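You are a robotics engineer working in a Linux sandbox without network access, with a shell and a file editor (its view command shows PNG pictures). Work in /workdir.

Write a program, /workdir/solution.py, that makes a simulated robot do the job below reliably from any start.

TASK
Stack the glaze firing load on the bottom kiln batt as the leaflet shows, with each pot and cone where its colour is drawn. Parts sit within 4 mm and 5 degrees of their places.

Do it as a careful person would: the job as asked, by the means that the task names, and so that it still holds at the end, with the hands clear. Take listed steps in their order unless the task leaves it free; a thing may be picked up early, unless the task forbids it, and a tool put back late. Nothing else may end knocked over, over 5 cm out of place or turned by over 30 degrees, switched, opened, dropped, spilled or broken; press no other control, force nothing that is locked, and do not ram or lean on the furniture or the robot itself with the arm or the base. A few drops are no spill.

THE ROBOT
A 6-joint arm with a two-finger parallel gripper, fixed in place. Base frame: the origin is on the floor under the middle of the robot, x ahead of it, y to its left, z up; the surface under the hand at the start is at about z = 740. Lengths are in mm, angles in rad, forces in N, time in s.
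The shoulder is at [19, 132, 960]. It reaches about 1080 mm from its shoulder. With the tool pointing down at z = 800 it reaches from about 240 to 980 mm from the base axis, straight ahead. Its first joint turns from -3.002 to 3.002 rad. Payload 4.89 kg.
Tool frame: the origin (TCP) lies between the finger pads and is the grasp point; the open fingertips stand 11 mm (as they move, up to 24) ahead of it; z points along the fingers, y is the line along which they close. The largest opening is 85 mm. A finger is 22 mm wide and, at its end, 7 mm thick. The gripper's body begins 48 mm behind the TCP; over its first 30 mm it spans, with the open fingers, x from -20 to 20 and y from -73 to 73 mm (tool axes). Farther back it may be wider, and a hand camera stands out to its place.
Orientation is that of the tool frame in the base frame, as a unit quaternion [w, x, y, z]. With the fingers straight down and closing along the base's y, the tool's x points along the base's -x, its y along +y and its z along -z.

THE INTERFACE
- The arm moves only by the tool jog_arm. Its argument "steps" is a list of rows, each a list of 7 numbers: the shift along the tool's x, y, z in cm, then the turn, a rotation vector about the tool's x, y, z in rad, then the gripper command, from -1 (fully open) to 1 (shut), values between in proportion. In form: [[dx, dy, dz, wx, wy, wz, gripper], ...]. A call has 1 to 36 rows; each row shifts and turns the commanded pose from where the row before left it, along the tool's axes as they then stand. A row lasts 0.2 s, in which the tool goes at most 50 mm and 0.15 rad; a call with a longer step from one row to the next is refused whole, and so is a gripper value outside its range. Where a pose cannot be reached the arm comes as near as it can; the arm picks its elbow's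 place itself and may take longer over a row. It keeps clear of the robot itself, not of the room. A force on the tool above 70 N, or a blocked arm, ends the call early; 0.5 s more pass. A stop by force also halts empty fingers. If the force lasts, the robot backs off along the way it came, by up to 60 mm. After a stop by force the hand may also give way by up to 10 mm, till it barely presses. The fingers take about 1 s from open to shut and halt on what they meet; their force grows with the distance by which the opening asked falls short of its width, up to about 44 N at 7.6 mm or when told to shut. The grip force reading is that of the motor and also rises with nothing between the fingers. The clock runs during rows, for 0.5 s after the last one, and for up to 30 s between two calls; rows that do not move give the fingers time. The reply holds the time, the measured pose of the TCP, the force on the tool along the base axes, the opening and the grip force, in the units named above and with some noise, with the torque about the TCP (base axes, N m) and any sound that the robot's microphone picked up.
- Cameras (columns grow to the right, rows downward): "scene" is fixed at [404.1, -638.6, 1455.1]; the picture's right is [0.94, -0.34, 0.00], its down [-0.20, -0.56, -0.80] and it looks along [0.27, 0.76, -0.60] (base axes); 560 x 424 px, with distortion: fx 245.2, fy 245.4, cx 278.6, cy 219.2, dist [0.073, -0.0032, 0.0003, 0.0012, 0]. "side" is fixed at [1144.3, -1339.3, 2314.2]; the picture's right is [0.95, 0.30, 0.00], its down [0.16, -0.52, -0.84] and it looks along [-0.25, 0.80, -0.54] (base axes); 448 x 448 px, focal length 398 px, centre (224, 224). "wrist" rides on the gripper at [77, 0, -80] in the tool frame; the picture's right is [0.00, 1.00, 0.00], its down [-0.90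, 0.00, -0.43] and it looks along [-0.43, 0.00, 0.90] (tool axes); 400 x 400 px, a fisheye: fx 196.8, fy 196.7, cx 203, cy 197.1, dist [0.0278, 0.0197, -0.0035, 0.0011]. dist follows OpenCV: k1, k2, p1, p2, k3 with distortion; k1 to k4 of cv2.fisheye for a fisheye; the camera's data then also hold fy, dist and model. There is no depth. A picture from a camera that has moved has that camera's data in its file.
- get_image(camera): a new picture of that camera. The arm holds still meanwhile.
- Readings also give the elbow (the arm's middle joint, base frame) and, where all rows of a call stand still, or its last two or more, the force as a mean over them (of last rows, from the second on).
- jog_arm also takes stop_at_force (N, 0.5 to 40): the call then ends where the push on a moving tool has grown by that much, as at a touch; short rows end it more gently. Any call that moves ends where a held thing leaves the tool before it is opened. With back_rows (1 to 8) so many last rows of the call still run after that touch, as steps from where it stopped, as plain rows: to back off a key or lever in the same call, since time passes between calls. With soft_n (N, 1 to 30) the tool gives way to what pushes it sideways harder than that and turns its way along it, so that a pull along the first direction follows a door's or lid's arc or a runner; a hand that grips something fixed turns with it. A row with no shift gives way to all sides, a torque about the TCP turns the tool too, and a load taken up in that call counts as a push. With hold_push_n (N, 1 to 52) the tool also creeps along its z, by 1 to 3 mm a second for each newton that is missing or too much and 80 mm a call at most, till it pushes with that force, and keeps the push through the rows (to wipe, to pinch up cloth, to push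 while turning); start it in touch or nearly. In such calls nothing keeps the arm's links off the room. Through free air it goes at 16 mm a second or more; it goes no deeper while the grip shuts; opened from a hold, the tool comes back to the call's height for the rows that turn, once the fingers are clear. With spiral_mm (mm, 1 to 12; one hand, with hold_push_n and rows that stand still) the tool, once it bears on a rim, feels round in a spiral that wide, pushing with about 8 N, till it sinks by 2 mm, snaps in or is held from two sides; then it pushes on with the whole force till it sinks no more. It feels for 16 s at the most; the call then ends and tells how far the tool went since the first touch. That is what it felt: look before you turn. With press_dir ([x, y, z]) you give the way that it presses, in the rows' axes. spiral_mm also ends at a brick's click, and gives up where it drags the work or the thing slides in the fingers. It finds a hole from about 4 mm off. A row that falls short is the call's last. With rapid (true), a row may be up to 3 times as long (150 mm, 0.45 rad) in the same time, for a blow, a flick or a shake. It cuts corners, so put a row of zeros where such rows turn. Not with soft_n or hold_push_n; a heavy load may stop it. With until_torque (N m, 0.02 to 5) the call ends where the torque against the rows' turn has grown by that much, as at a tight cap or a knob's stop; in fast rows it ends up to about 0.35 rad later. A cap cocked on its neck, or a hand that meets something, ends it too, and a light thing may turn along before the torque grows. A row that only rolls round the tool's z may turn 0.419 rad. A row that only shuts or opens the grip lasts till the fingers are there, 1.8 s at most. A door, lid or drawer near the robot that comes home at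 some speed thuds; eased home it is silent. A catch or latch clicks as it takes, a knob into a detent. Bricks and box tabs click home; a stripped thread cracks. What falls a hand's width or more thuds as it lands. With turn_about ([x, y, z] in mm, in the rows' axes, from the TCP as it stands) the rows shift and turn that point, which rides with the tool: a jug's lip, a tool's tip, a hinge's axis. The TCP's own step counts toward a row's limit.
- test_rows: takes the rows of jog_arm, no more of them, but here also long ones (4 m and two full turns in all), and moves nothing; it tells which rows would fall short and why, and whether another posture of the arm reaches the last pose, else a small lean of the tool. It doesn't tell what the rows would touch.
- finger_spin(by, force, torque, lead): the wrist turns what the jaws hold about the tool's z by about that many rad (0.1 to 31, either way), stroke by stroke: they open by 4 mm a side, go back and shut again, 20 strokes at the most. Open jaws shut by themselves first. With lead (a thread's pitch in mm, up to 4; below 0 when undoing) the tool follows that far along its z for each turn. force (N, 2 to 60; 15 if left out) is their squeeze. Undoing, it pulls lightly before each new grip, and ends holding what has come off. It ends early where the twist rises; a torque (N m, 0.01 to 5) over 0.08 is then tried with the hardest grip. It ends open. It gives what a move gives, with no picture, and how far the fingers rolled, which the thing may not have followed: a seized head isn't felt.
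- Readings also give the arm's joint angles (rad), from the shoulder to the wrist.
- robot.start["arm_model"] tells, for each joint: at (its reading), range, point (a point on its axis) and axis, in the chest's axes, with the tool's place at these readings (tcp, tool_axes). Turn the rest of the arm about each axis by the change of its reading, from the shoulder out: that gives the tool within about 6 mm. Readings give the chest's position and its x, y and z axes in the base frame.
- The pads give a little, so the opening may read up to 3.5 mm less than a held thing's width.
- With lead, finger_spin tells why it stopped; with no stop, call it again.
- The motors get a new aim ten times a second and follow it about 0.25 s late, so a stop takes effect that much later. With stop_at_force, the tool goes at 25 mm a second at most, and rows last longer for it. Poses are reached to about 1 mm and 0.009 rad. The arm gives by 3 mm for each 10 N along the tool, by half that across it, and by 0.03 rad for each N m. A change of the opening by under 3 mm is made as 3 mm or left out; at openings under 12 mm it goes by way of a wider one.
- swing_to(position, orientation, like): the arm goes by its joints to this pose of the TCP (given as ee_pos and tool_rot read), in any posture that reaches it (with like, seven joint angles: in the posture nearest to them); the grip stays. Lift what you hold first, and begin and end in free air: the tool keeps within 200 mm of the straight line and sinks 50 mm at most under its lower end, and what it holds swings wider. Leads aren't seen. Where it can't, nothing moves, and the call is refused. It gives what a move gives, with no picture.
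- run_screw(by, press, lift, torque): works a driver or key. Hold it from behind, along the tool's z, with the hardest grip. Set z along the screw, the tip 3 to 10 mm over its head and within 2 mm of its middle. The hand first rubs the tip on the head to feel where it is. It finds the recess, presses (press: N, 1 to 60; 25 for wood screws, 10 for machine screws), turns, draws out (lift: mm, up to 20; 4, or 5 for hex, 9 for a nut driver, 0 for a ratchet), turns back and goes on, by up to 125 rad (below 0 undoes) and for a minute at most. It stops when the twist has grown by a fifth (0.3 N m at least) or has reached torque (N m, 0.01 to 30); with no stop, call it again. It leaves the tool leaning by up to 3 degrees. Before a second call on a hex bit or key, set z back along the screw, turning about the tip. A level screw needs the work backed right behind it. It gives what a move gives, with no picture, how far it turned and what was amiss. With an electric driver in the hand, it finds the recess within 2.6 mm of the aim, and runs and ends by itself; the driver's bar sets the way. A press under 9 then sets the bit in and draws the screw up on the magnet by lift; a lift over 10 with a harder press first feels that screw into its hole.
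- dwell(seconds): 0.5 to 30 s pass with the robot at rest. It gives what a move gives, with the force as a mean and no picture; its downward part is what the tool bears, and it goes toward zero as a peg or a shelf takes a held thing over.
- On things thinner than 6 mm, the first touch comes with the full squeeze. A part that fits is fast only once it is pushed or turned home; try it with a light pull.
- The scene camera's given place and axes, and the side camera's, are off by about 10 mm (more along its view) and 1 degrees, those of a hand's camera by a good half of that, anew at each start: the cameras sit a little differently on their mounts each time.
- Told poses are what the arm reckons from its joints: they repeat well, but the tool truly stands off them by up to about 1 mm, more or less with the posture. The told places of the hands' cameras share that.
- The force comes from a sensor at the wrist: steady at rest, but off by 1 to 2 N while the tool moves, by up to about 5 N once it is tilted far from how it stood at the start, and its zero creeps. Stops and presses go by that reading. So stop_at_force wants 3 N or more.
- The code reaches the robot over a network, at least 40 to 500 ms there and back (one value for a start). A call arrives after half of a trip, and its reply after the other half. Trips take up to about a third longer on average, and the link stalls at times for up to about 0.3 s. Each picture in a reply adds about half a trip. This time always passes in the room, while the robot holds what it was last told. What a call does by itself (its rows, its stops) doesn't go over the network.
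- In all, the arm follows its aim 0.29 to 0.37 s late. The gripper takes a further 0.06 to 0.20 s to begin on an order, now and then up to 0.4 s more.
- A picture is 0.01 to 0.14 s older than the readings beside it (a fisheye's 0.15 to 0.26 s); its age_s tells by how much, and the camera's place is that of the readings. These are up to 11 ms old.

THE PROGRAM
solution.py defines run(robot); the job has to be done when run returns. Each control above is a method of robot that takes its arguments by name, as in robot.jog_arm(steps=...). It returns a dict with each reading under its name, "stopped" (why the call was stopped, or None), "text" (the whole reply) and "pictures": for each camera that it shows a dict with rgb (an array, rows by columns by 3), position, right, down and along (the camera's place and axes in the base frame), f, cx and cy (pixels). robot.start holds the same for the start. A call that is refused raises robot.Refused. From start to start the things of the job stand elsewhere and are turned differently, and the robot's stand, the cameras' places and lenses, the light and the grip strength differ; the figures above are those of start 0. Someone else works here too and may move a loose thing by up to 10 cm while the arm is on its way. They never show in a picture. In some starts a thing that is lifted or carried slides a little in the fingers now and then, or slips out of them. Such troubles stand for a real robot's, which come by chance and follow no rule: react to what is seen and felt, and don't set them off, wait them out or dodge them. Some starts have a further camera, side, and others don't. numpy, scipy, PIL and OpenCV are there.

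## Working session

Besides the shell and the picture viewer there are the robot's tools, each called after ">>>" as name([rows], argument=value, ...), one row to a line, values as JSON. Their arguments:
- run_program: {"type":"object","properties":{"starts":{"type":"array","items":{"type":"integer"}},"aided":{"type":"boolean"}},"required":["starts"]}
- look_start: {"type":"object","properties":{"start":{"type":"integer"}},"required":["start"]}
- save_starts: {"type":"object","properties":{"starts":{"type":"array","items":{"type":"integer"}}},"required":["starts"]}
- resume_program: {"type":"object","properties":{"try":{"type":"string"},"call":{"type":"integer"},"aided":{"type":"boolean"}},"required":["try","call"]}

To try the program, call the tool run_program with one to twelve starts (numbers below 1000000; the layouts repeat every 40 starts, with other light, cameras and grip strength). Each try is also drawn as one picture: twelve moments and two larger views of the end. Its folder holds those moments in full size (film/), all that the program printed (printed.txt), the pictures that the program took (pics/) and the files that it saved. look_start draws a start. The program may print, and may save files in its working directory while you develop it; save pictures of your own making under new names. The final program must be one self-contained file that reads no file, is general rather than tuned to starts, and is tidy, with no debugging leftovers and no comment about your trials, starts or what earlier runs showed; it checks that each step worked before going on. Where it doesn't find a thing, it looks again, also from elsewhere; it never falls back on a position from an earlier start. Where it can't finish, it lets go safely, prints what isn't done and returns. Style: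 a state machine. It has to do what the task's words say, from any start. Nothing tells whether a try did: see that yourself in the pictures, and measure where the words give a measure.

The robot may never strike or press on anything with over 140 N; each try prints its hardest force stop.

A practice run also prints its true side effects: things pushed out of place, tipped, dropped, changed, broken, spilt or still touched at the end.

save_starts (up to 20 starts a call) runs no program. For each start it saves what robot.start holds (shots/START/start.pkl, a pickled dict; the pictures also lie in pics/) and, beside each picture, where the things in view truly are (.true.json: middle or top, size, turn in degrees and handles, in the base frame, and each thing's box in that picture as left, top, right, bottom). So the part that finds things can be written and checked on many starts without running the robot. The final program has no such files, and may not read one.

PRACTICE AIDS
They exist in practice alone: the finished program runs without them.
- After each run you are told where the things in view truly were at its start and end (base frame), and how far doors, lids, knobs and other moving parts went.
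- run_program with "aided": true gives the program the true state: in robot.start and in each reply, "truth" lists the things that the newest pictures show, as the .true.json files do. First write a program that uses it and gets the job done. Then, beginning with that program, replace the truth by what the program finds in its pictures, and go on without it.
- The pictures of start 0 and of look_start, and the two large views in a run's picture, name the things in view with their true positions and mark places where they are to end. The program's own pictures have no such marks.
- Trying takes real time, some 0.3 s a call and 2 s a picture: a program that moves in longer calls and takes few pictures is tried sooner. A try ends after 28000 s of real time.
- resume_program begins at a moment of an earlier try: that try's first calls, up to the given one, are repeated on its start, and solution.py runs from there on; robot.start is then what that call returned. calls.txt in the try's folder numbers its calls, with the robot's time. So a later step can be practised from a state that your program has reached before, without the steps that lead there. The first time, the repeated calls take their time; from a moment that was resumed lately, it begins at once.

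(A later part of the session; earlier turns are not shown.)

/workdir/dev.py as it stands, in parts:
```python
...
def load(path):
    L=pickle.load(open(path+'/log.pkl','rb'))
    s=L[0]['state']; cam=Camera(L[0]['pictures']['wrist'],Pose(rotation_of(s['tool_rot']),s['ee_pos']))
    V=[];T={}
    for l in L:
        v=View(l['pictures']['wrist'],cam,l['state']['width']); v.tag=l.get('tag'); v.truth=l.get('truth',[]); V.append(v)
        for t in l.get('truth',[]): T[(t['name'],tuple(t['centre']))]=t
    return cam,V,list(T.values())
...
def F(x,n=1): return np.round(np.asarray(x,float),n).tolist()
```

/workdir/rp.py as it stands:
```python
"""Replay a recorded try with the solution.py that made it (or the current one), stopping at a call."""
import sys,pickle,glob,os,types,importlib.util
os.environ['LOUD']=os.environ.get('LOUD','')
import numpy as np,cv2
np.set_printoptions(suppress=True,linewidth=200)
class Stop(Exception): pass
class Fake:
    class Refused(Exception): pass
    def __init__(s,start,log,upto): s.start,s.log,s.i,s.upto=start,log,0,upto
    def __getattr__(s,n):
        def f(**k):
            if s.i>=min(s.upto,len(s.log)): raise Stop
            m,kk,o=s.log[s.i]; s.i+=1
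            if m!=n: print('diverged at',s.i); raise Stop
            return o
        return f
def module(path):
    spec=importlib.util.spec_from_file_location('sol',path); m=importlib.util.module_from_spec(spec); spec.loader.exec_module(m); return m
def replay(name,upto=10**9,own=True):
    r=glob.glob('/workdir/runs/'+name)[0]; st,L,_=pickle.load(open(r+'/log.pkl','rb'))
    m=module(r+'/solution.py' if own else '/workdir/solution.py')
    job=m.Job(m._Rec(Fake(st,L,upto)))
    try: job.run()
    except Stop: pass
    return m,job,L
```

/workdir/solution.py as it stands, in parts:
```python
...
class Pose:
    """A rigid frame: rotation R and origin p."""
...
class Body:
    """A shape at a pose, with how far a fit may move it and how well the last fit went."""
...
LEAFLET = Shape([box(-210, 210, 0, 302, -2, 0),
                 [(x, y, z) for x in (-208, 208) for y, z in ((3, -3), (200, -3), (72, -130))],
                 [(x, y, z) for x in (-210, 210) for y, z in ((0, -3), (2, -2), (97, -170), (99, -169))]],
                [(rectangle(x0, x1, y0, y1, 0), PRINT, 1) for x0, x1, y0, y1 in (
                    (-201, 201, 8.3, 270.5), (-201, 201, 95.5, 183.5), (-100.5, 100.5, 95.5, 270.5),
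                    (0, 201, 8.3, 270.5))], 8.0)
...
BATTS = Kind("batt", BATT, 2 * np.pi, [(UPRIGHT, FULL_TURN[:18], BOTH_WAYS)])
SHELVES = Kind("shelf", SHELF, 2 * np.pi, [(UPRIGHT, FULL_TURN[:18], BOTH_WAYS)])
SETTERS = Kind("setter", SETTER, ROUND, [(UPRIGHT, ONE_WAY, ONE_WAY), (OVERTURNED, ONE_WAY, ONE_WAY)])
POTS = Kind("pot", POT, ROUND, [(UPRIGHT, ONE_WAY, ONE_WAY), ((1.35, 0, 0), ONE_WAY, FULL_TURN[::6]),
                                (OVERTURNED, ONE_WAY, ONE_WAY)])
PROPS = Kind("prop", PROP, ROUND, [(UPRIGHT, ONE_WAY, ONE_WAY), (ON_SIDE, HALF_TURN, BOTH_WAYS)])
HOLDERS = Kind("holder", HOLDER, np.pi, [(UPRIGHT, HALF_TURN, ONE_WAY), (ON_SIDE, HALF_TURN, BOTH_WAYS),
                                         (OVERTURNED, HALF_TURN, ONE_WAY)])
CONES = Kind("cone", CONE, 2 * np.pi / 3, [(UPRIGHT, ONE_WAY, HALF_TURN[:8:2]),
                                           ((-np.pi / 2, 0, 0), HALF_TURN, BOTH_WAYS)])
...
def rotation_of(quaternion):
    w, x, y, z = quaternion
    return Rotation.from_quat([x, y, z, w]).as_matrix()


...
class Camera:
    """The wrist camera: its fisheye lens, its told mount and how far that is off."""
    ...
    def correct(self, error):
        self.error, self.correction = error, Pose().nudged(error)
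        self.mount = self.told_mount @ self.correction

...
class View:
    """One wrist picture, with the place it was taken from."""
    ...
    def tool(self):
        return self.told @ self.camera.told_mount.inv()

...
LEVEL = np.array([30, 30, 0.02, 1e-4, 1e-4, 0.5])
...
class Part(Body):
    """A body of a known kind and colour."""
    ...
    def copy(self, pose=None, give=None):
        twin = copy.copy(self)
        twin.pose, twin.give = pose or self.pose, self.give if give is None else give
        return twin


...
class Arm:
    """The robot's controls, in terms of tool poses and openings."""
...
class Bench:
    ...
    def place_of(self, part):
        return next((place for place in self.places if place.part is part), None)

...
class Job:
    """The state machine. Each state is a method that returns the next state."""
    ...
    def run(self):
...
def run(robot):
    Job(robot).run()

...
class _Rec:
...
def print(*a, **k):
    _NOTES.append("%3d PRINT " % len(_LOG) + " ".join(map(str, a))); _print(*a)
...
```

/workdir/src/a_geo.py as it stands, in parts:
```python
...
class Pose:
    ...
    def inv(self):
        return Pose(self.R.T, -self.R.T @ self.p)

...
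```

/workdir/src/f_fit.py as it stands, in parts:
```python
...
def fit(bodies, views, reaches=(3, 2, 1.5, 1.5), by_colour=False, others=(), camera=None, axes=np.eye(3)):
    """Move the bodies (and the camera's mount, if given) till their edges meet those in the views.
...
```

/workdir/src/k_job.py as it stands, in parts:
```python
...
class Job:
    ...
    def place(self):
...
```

View /workdir/v/a.png

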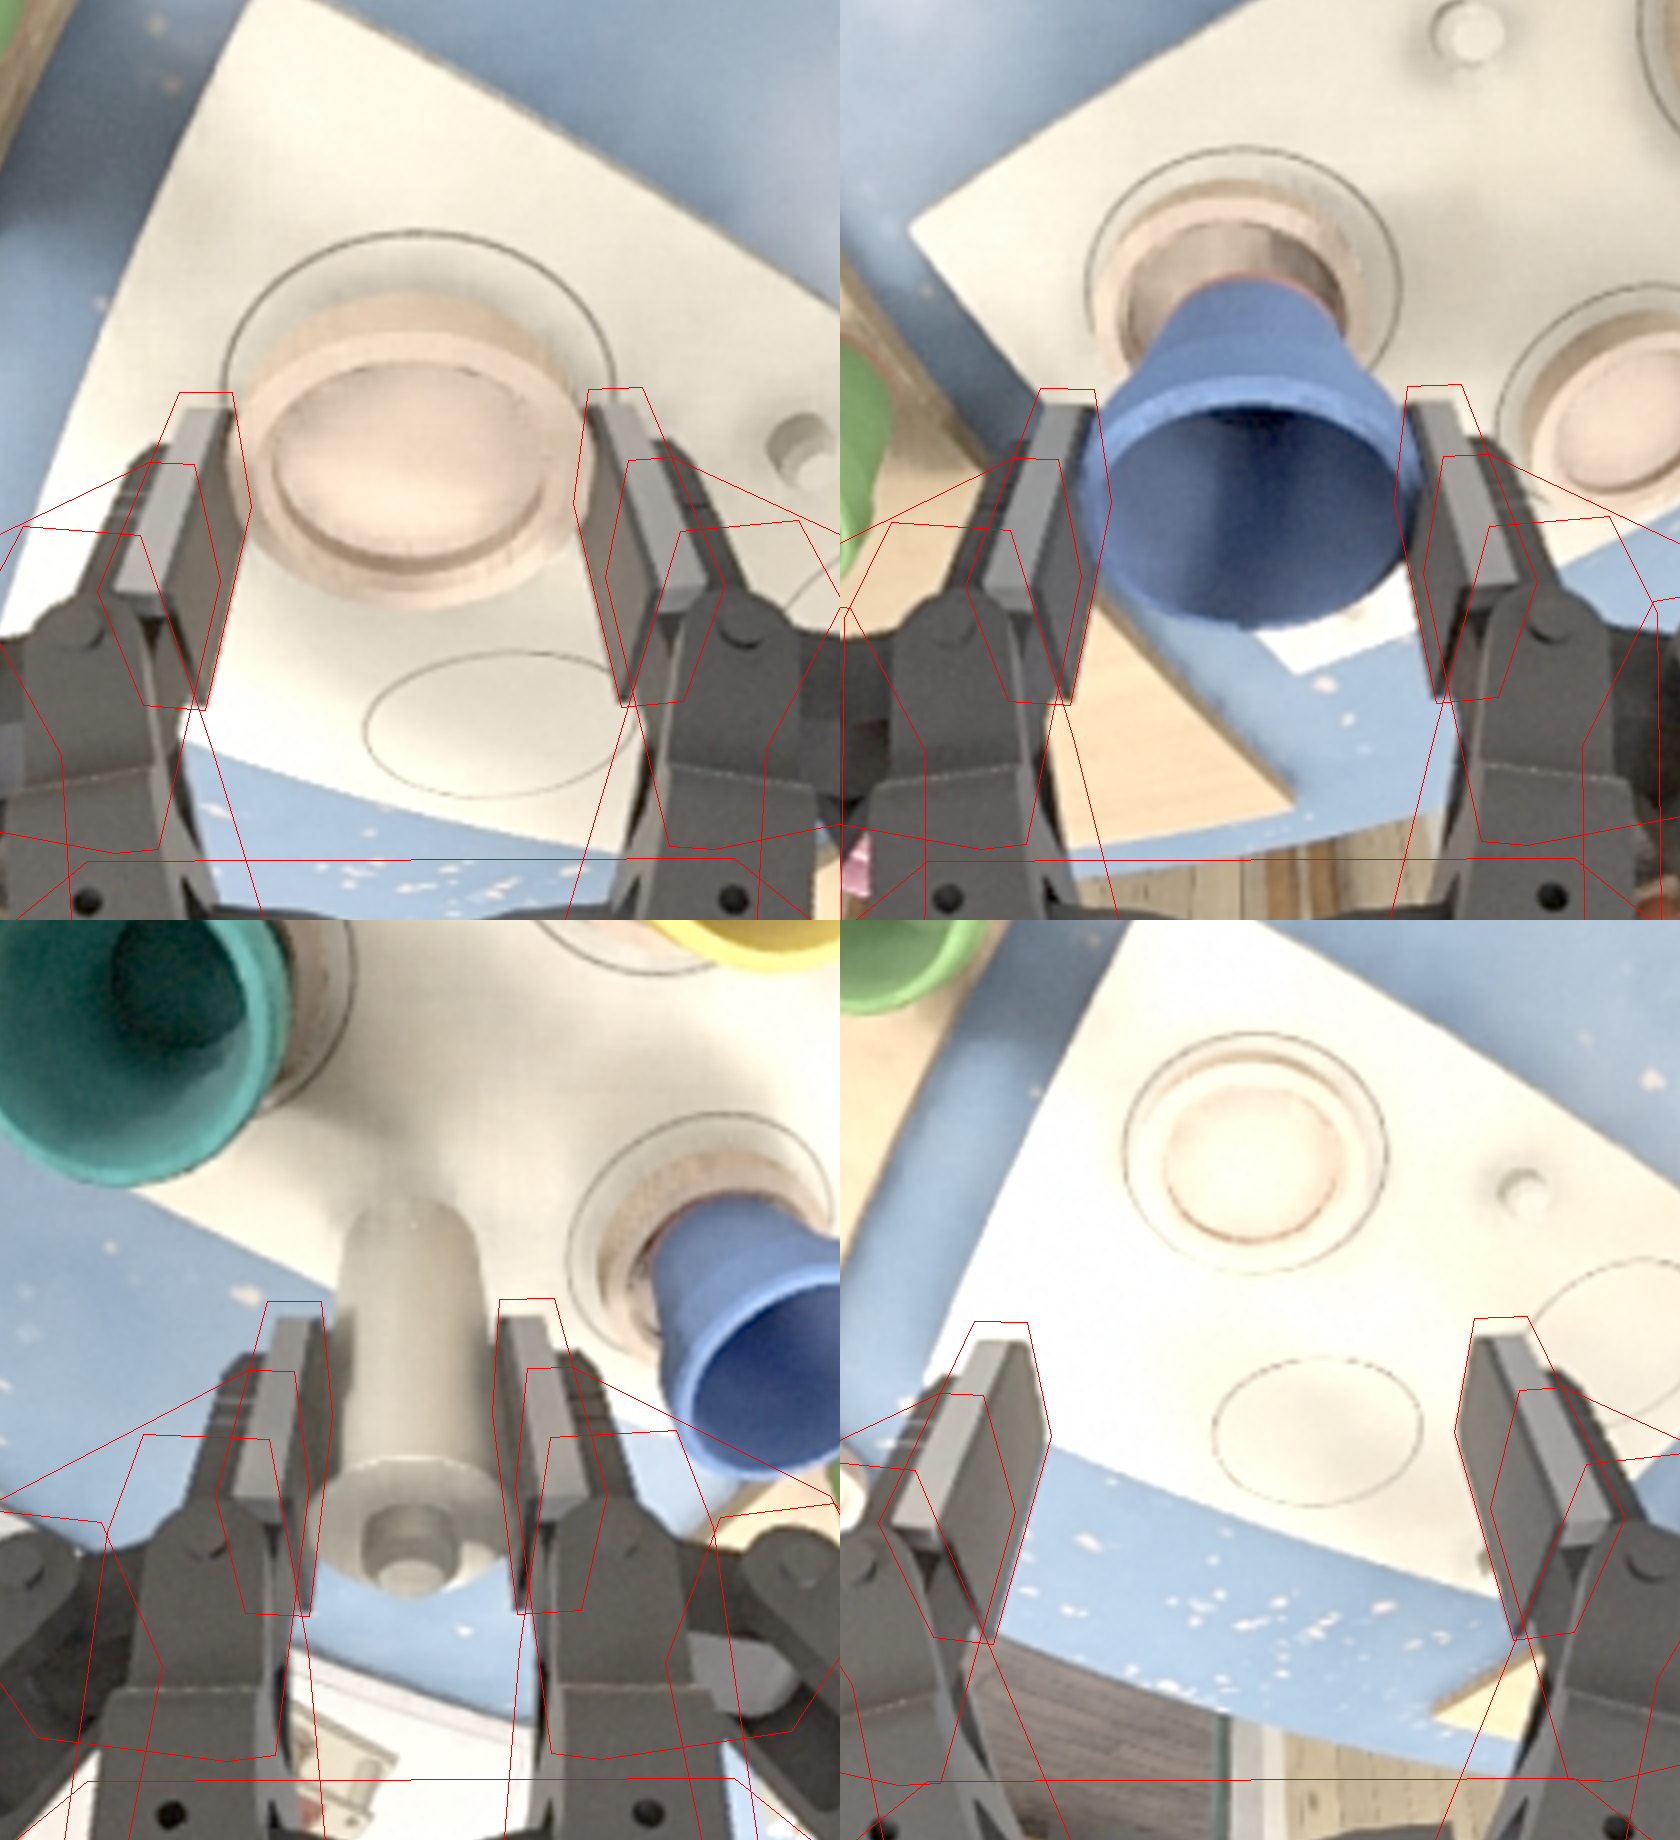

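```bash
cd /workdir; export OMP_NUM_THREADS=1 OPENBLAS_NUM_THREADS=1; cat > mkset.py <<'E'
from rp import *
for name in sys.argv[1:]:
    r=glob.glob('/workdir/runs/'+name)[0]; st,L,_=pickle.load(open(r+'/log.pkl','rb'))
    m=module(r+'/solution.py'); R=[]
    job=m.Job(m._Rec(Fake(st,L,10**9)))
    pk=lambda p:(p.R.copy(),p.p.copy())
    look=m.Arm.look
    def mylook(self):
        v=look(self); fr=[f.name for f in __import__('traceback').extract_stack()]
        state=[n for n in fr if n in('overview','calibrate','read','survey','seek','locate','place','check','inspect')][-1]
        b=job.bench; mv=job.move
        R.append(dict(call=len(m._LOG),state=state,width=self.width,tool=pk(self.tool),
            parts=[(p.kind.name,p.colour,pk(self.tool@mv.hold if p.held else p.pose),p.held,bool(b.place_of(p)),bool(mv and mv.part is p)) for p in b.parts] if b else [],
            hold=pk(mv.hold) if mv else None,goal=pk(mv.goal) if mv else None))
        return v
    m.Arm.look=mylook
    try: job.run()
    except Stop: pass
    pickle.dump(dict(looks=R,error=job.arm.camera.error,mount=pk(job.arm.camera.told_mount),leaflet=pk(job.bench.leaflet.pose)),open(r+'/set.pkl','wb'))
    print(name,len(R),len(m._LOG),len(L))
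E
(python mkset.py 009_start0 009_start2 009_start5 >/tmp/a 2>&1 &); python mkset.py 009_start1 009_start3 009_start6 2>&1 | grep ^009; sleep 15; grep ^009 /tmp/a
cat >> dev.py <<'E'
KINDS={k.name:k for k in(BATTS,SHELVES,SETTERS,POTS,PROPS,HOLDERS,CONES)}
def dataset(name):
    r=glob.glob('/workdir/runs/'+name)[0]; st,L,*rest=pickle.load(open(r+'/log.pkl','rb'))
    D=pickle.load(open(r+'/set.pkl','rb')) if os.path.exists(r+'/set.pkl') else rest[1]
    cam=Camera(st['pictures']['wrist'],Pose(rotation_of(st['tool_rot']),st['ee_pos'])); cam.told_mount=Pose(*D['mount']); cam.correct(D['error']); cam.calibrated=True
    leaflet=Body(LEAFLET,Pose(*D['leaflet']),LEVEL,'white'); V=[]
    for k in D['looks']:
        o=L[k['call']-1][2]; v=View(o['pictures']['wrist'],cam,k['width']); v.call,v.state,v.truth=k['call'],k['state'],o.get('truth',[]); v.parts=[]; v.part=None; v.leaflet=leaflet
        for n,c,p,held,placed,mine in k['parts']:
            q=Part(KINDS[n],c,Pose(*p)); q.held,q.placed=held,placed; v.parts.append(q)
            if mine: v.part=q
        v.goal=k['goal'] and Pose(*k['goal']); V.append(v)
    return cam,V
def of(v,kind): return next(p for p in v.parts if p.kind is kind)
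def rest(v,p): return [q for q in v.parts if q is not p]+[v.leaflet]
E
```

```text
009_start1 83 303 303
009_start3 99 265 265
009_start6 60 384 384
009_start0 92 337 337
009_start2 84 306 306
009_start5 81 204 204
```

```bash
cd /workdir; export OMP_NUM_THREADS=1 OPENBLAS_NUM_THREADS=1; cat > t.py <<'E'
from dev import *
for name in sys.argv[1:]:
    cam,V=dataset(name)
    first=next(v for v in V if v.state=='locate'); B=of(first,BATTS).pose
    W=[v for v in V if v.state in('place','check','inspect') and of(v,SHELVES).pose.p[2]<780 and not of(v,SHELVES).held]
    def per(show):
        o=[]
        for v in W:
            b=Part(BATTS,'white',B,LEVEL); fit([b],[v],(4,3,2,1.5,1.5),others=rest(v,of(v,BATTS))); d=B.inv()@b.pose
            o.append((*d.p[:2],np.degrees(d.yaw),b.support,b.seen))
            if show and np.hypot(*d.p[:2])>1.0: print('   ',v.call,v.state,F(o[-1],2))
        o=np.array(o); return F(np.median(o[:,:3],0),2),F(np.median(np.abs(o[:,:3]-np.median(o[:,:3],0)),0)*1.48,2),F(np.median(o[:,3]),2)
    print(name,F(cam.error*[1,1,1,57,57,57],2),per(True))
    # recalibrate with per-view occluders
    import f_fit
    old=f_fit.in_the_way; eyes={tuple(v.told.p):v for v in V}
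    def itw(others,body,eye):
        v=min(V,key=lambda v:np.linalg.norm(v.place.p-eye)); return old([p for p in v.parts if p.kind is not BATTS]+[v.leaflet],body,eye)
    f_fit.in_the_way=itw
    b=Part(BATTS,'white',B,LEVEL); fit([b],W+[v for v in V if v.state=='calibrate'],(3,2,1.5,1.5),camera=cam); B=b.pose
    f_fit.in_the_way=old
    print('   ->',F(cam.error*[1,1,1,57,57,57],2),per(False))
E
(python t.py 009_start0 009_start2 009_start5 >/tmp/a 2>&1 &); python t.py 009_start1 009_start3 009_start6; sleep 8; cat /tmp/a
```

```text
009_start1 [2.2, -4.09, -10.09, -0.05, -0.15, -0.45] ([0.17, -0.03, -0.0], [0.19, 0.14, 0.03], 0.81)
   -> [2.53, -4.16, -10.33, -0.06, -0.22, -0.47] ([0.02, 0.01, -0.0], [0.17, 0.17, 0.03], 0.82)
009_start3 [-1.03, -3.21, -8.85, -0.6, 0.3, 0.38] ([0.03, -0.18, -0.01], [0.28, 0.12, 0.04], 0.82)
   -> [-0.98, -3.18, -9.3, -0.59, 0.29, 0.37] ([0.07, -0.02, -0.0], [0.23, 0.18, 0.03], 0.85)
    260 place [0.92, 0.68, 0.72, 0.65, 76.0]
    262 place [0.85, 1.21, 0.96, 0.68, 64.0]
    268 place [1.04, 1.12, 1.23, 0.66, 65.0]
009_start6 [0.54, 3.92, 15.55, 0.23, 0.11, 0.3] ([-0.18, -0.06, 0.03], [0.44, 0.38, 0.06], 0.71)
   -> [0.19, 4.11, 14.81, 0.29, 0.17, 0.24] ([-0.03, 0.0, 0.03], [0.54, 0.28, 0.05], 0.8)
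009_start0 [0.86, -1.66, 9.51, -0.31, -0.07, 0.64] ([0.04, 0.13, 0.02], [0.11, 0.18, 0.05], 0.78)
   -> [0.87, -1.36, 8.94, -0.24, -0.07, 0.62] ([0.02, -0.01, 0.01], [0.21, 0.17, 0.04], 0.86)
009_start2 [-1.73, 1.9, 7.14, 0.47, 0.27, -0.32] ([0.02, 0.06, 0.01], [0.33, 0.16, 0.05], 0.81)
   -> [-2.13, 2.11, 6.66, 0.54, 0.31, -0.33] ([0.0, 0.04, -0.01], [0.21, 0.21, 0.03], 0.83)
009_start5 [-0.52, -2.71, -9.75, -0.26, -0.32, 0.35] ([-0.33, -0.13, -0.03], [0.16, 0.25, 0.03], 0.75)
   -> [-0.5, -3.29, -9.99, -0.37, -0.3, 0.34] ([-0.06, 0.03, -0.0], [0.09, 0.1, 0.02], 0.75)
```

```bash
cd /workdir; for s in 0 1 2; do echo S$s; grep -v "==" runs/009_start$s/notes.txt | awk '/plan step 4/{f=1} f' | grep -E "probe|check|PRINT|in hand|touch|plan|gripped" | grep -vE "recheck" | sed -E 's/ on the .* (<[^>]*>) / /; s/ +/ /g' | cut -c1-125 | awk '/step 5/{f=1} (f || /probe/)' | grep -vE "pot at" ; done | head -120
```

```text
S0
142 699 probe 0 True [-0.35 0.04 0.57] [-0.50 0.60 0.60]
158 761 probe 0 True [-0.43 -0.23 4.82] [-1.40 0.20 -0.80]
166 789 probe 1 True [-0.53 0.24 0.19] [-0.60 0.30 1.20]
183 858 probe 0 True [0.14 0.01 0.16] [-0.20 0.90 0.80]
192 885 plan step 5: white shelf at [0.0, 0.0] 0.24 ((0 0.00 4.71) 0.00) [0.29 0.79 1.41 2.20 1.57 0.31]
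197 906 gripped <-0.1 -0.0 0.1 y-0.0 t0.4> [-1.20 0.10 0.30] 29.60 21.20
201 926 in hand True ([-0.58 0.02 -0.00] 0.14 0.77) ([-0.58 0.02 -0.00] 0.14 0.77) 29.60
203 932 in hand True ([-0.01 -0.03 -0.01] -0.01 0.76) ([-0.00 -0.03 -0.02] -0.01 0.76) 29.60
205 945 probe 0 True [0.01 -0.42 0.83] [-0.60 0.80 -1.30]
208 953 check <-0.6 -0.5 0.0 y0.0 t0.0> (0.82 0.00) 0.56 419
213 976 gripped <-0.7 0.0 0.0 y0.1 t0.3> [0.00 0.10 1.10] 46.00 26.30
217 993 in hand True ([-0.93 -0.28 -0.00] -0.36 0.65) ([-0.32 -0.28 -1.33] -0.85 0.67) 46.00
219 1004 touch True [0.14 -0.23 0.70] [0.00 0.20 1.10]
222 1013 check <-0.7 -0.6 0.0 y20.7 t0.0> (0.92 0.00) 0.74 109
227 1039 gripped <0.2 -0.4 -0.4 y0.1 t0.4> [-0.40 0.40 0.50] 45.60 25.80
231 1055 in hand True ([0.78 -0.20 0.01] -0.14 0.69) ([0.75 -0.20 0.06] -0.15 0.69) 45.60
233 1066 touch True [0.27 0.09 0.27] [0.00 0.20 1.10]
236 1075 check <-0.3 -0.4 0.0 y28.2 t0.0> (0.47 0.00) 0.69 109
236 1075 plan step 7: terracotta holder at [0.0, -48.0] 1.13 ((0 -0.28 0.00) 0.00) [0.19 1.17 0.76 2.13 1.38 2.38]
241 1097 gripped <-0.3 -0.3 0.3 y-0.3 t0.5> [0.00 1.00 0.10] 27.90 34.50
245 1122 in hand True ([-0.60 -0.20 0.04] -0.86 0.70) ([-0.86 -0.22 0.44] -1.45 0.73) 27.90
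247 1135 touch True [0.29 -0.09 0.82] [-0.40 0.50 1.20]
250 1143 check <-0.9 -1.1 -0.0 y180.0 t0.0> (1.47 0.00) 0.80 160
250 1146 plan step 8: white cone at [0.0, 0.0] 2.16 ((0 0.00 4.19) 0.00) [0.18 0.95 1.07 2.03 1.57 0.72]
255 1166 gripped <-0.3 0.2 0.5 y-0.0 t0.2> [-0.20 -0.20 1.20] 13.70 31.40
259 1184 in hand False ([1.83 -0.40 0.05] -0.34 0.42) ([-3.36 -0.15 4.45] 1.05 0.63) 13.70
261 1190 in hand True ([0.04 -0.03 -0.00] 0.08 0.77) ([-0.07 -0.03 0.09] 0.21 0.77) 13.70
263 1206 probe 0 True [0.09 -0.02 -0.62] [0.20 0.30 1.40]
266 1215 check <-0.1 0.0 -0.0 y-3.9 t0.0> (0.09 0.07) 0.80 82
266 1219 plan step 8: white cone at [0.0, 0.0] 2.21 ((1 0.00 4.19) 0.00) [-0.13 0.76 1.21 1.97 1.57 0.38]
271 1246 gripped <-0.5 -0.0 0.2 y0.2 t0.3> [-0.50 1.10 1.20] 13.70 31.10
275 1259 in hand True ([-0.05 -0.19 -0.01] 0.36 0.64) ([-0.66 -0.12 0.67] 1.19 0.66) 13.70
277 1265 in hand True ([0.07 0.03 -0.00] 0.19 0.79) ([-0.48 0.05 0.56] 0.77 0.80) 13.70
278 1276 probe 0 True [-0.28 0.12 0.01] [0.60 -0.10 1.30]
281 1283 check <-0.2 -0.5 -0.0 y-3.1 t0.0> (0.50 0.05) 0.78 82
281 1285 plan step 8: grey cone at [36.0, 0.0] 2.20 ((0 -0.14 3.14) 0.00) [0.20 0.99 1.01 2.03 1.43 1.74]
286 1306 gripped <-0.6 -0.5 -0.1 y-0.3 t0.4> [-0.50 1.00 1.40] 13.70 31.50
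290 1321 in hand True ([-0.25 -0.12 0.01] -0.27 0.61) ([-4.57 -0.19 4.80] 2.30 0.67) 13.70
292 1327 in hand True ([0.01 -0.06 0.00] -0.11 0.56) ([1.53 0.43 -2.06] -0.55 0.64) 13.70
296 1350 probe 0 True [0.96 -0.35 0.55] [0.20 0.60 1.00]
299 1358 check <-1.5 0.0 0.0 y2.4 t0.0> (1.53 0.04) 0.68 82
299 1360 plan step 8: red cone at [-36.0, 0.0] 2.26 ((0 -0.14 4.19) 0.00) [0.36 1.16 0.66 1.78 1.69 -1.21]
304 1386 gripped <-0.1 0.3 -0.3 y0.2 t0.5> [-0.10 0.40 0.80] 13.70 31.50
308 1409 in hand True ([-0.97 -0.11 -0.00] -0.22 0.58) ([-3.10 -0.13 2.40] 0.88 0.69) 13.70
310 1414 in hand True ([0.23 -0.03 0.01] -0.00 0.75) ([-2.17 0.02 2.64] 1.62 0.82) 13.70
311 1427 probe 0 True [1.12 -0.11 0.38] [-0.30 0.50 1.30]
314 1437 check <-1.8 -2.8 -0.0 y-4.5 t0.0> (3.29 0.08) 0.49 82
314 1440 plan step 8: red cone at [-36.0, 0.0] 2.36 ((1 0.00 3.14) 0.00) [-0.18 0.78 1.17 1.95 1.57 1.40]
319 1465 gripped <-0.0 0.2 0.8 y-0.0 t0.2> [-0.40 0.50 1.50] 13.70 31.80
323 1480 in hand True ([-0.75 -0.03 0.01] -0.28 0.77) ([-3.26 -0.05 2.62] 1.61 0.82) 13.70
325 1486 in hand True ([0.14 -0.01 0.01] -0.13 0.61) ([-0.25 -0.01 0.40] -0.03 0.61) 13.70
327 1505 probe 0 True [0.45 -0.22 0.18] [0.10 0.70 1.00]
330 1513 check <0.4 -0.1 0.0 y1.5 t0.0> (0.40 0.03) 0.73 82
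337 PRINT The load is stacked.
S1
141 671 probe 0 True [0.37 0.19 0.00] [0.10 -0.20 0.70]
156 739 probe 0 True [-0.04 -0.44 0.03] [-0.40 0.00 1.10]
173 809 probe 0 True [0.75 -0.24 0.15] [0.20 0.30 0.80]
182 836 plan step 5: white shelf at [0.0, 0.0] 0.44 ((0 0.00 4.71) 0.00) [0.39 0.86 1.27 2.13 1.57 0.37]
187 855 gripped <-0.3 -0.6 0.2 y-0.2 t0.3> [-0.90 -0.50 1.60] 29.60 18.70
191 872 in hand True ([-0.06 0.27 0.01] -0.11 0.68) ([-0.06 0.26 0.01] -0.12 0.68) 29.60
193 878 in hand True ([0.01 0.05 -0.03] 0.04 0.69) ([0.01 0.05 -0.04] 0.04 0.70) 29.60
196 892 probe 0 True [0.49 -0.24 1.26] [-0.10 0.10 -2.90]
199 901 check <0.3 -0.2 0.0 y0.1 t0.0> (0.33 0.00) 0.68 423
204 925 gripped <0.3 0.2 0.4 y-0.3 t0.5> [0.30 0.10 0.40] 45.90 23.70
208 941 in hand True ([-0.09 0.11 0.01] 0.35 0.62) ([-0.03 0.11 -0.10] 0.37 0.63) 45.90
210 952 touch True [0.68 0.13 0.52] [0.00 0.00 1.00]
213 961 check <0.7 0.5 0.0 y135.7 t0.0> (0.86 0.00) 0.60 113
218 986 gripped <-0.2 0.5 0.0 y-0.1 t0.4> [-0.30 0.10 1.20] 45.50 23.80
222 1004 in hand True ([-0.21 0.09 0.00] -0.50 0.63) ([-0.29 0.09 0.07] -0.67 0.63) 45.50
224 1014 touch True [-0.51 -0.10 0.32] [0.70 -0.20 0.50]
227 1023 check <-1.3 0.1 0.0 y104.7 t0.0> (1.28 0.00) 0.69 112
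227 1023 plan step 7: terracotta holder at [0.0, -48.0] 2.66 ((0 -0.56 0.00) 0.00) [0.11 1.24 0.65 2.08 1.14 2.35]
232 1045 gripped <-0.1 0.1 -0.0 y0.4 t0.4> [-0.80 -0.30 1.20] 28.10 31.20
236 1079 in hand True ([0.30 0.12 0.01] 0.11 0.69) ([0.28 0.11 0.07] 0.18 0.69) 28.10
238 1090 touch True [-0.28 -0.23 1.09] [-0.10 -1.60 1.30]
241 1099 check <0.1 1.1 0.0 y-0.0 t0.0> (1.11 0.00) 0.82 160
241 1102 plan step 8: white cone at [0.0, 0.0] 2.15 ((0 0.00 4.19) 0.00) [0.27 1.03 0.92 1.95 1.57 0.76]
246 1124 gripped <0.2 0.5 0.5 y0.0 t0.1> [0.40 0.20 0.70] 13.70 28.40
250 1142 in hand True ([0.21 0.48 0.00] 0.02 0.72) ([-2.22 0.37 2.68] 2.03 0.77) 13.70
252 1147 in hand True ([-0.01 0.05 -0.00] 0.11 0.88) ([0.06 0.04 -0.10] 0.13 0.88) 13.70
255 1165 probe 0 True [0.52 0.04 0.63] [0.10 0.00 0.40]
258 1174 check <1.3 -0.0 0.0 y117.3 t0.0> (1.31 0.05) 0.75 82
258 1175 plan step 8: grey cone at [36.0, 0.0] 2.18 ((0 0.00 4.19) 0.00) [0.34 1.11 0.77 1.88 1.57 0.89]
263 1195 gripped <-0.1 0.6 0.4 y-0.1 t0.5> [0.10 0.70 0.30] 13.70 28.70
267 1212 in hand True ([-1.07 0.37 -0.01] 0.10 0.76) ([-3.48 0.24 2.35] 1.80 0.79) 13.70
269 1217 in hand True ([-0.33 0.09 -0.00] 0.01 0.62) ([-2.60 -0.16 2.41] 1.57 0.65) 13.70
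274 1241 probe 0 True [0.52 0.40 0.36] [0.20 0.20 0.70]
277 1250 check <0.2 0.4 0.0 y118.2 t0.0> (0.44 0.03) 0.75 82
277 1251 plan step 8: red cone at [-36.0, 0.0] 2.31 ((0 0.14 3.14) 0.00) [0.40 1.10 0.82 2.06 1.55 -0.14]
282 1269 gripped <0.8 -0.0 0.5 y-0.2 t0.3> [0.80 0.50 0.40] 13.70 29.70
286 1288 in hand True ([0.19 0.20 0.01] 0.01 0.79) ([-2.76 0.12 2.99] 2.89 0.85) 13.70
288 1293 in hand True ([-0.13 0.00 0.01] -0.03 0.77) ([-1.72 -0.02 1.60] 1.44 0.81) 13.70
293 1314 probe 0 True [0.05 -0.67 0.68] [0.20 -0.10 0.70]
296 1323 check <0.2 0.3 0.0 y-119.4 t0.0> (0.37 0.01) 0.80 82
303 PRINT The load is stacked.
S2
145 718 probe 0 True [-0.54 0.18 0.39] [-1.00 0.10 -0.20]
164 801 probe 0 True [-0.64 -0.39 0.09] [-1.10 -0.30 0.60]
183 887 probe 0 True [-0.22 0.33 4.51] [-2.30 -0.90 -0.40]
187 907 probe 1 True [-0.30 0.31 -0.30] [-2.80 0.60 0.10]
196 942 plan step 5: white shelf at [0.0, 0.0] 0.28 ((0 0.00 1.57) 0.00) [0.51 1.00 0.98 1.99 1.57 -2.69]
201 962 gripped <0.1 0.4 0.5 y-0.2 t0.3> [-1.00 0.00 0.00] 29.60 17.30
205 991 in hand True ([-0.29 0.06 -0.15] -0.25 0.82) ([-0.29 0.06 -0.19] -0.28 0.82) 29.60
207 997 in hand True ([-0.04 -0.01 -0.01] -0.03 0.78) ([-0.04 -0.01 -0.01] -0.03 0.78) 29.60
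208 1010 probe 0 True [0.23 0.08 1.03] [-1.20 -0.50 -2.40]
211 1020 check <0.7 0.9 0.0 y-0.1 t0.0> (1.07 0.00) 0.70 382
216 1044 gripped <-0.1 0.5 -0.2 y-0.3 t0.1> [-1.70 0.40 3.20] 45.60 20.00
220 1061 in hand True ([-0.54 0.09 -0.03] -0.07 0.65) ([-0.48 0.08 -0.14] -0.10 0.65) 45.60
222 1073 touch True [0.07 -0.29 0.80] [-0.40 0.10 0.80]
225 1082 check <1.2 0.7 0.0 y-150.0 t0.0> (1.37 0.00) 0.65 106
230 1108 gripped <-0.2 -0.1 0.7 y0.3 t0.5> [-1.50 -0.60 1.10] 45.10 17.80
234 1128 in hand True ([1.10 0.04 -0.03] 0.28 0.61) ([1.23 0.02 -0.22] 0.32 0.62) 45.10
236 1140 touch True [0.09 -0.30 0.77] [-0.90 -0.50 0.20]
239 1150 check <0.9 0.7 0.0 y105.8 t0.0> (1.13 0.00) 0.66 108
239 1151 plan step 7: terracotta holder at [0.0, -48.0] 4.41 ((0 -0.56 0.00) 0.26) [0.42 1.27 0.67 2.38 1.94 -2.49]
244 1180 gripped <1.0 -0.8 -1.3 y0.3 t0.1> [-0.40 -1.60 3.80] 27.90 25.50
248 1205 in hand True ([-1.06 0.03 -0.15] -0.18 0.66) ([-0.77 0.02 -0.74] -0.70 0.70) 27.90
250 1219 touch True [0.20 0.32 0.11] [0.60 -1.00 0.80]
```

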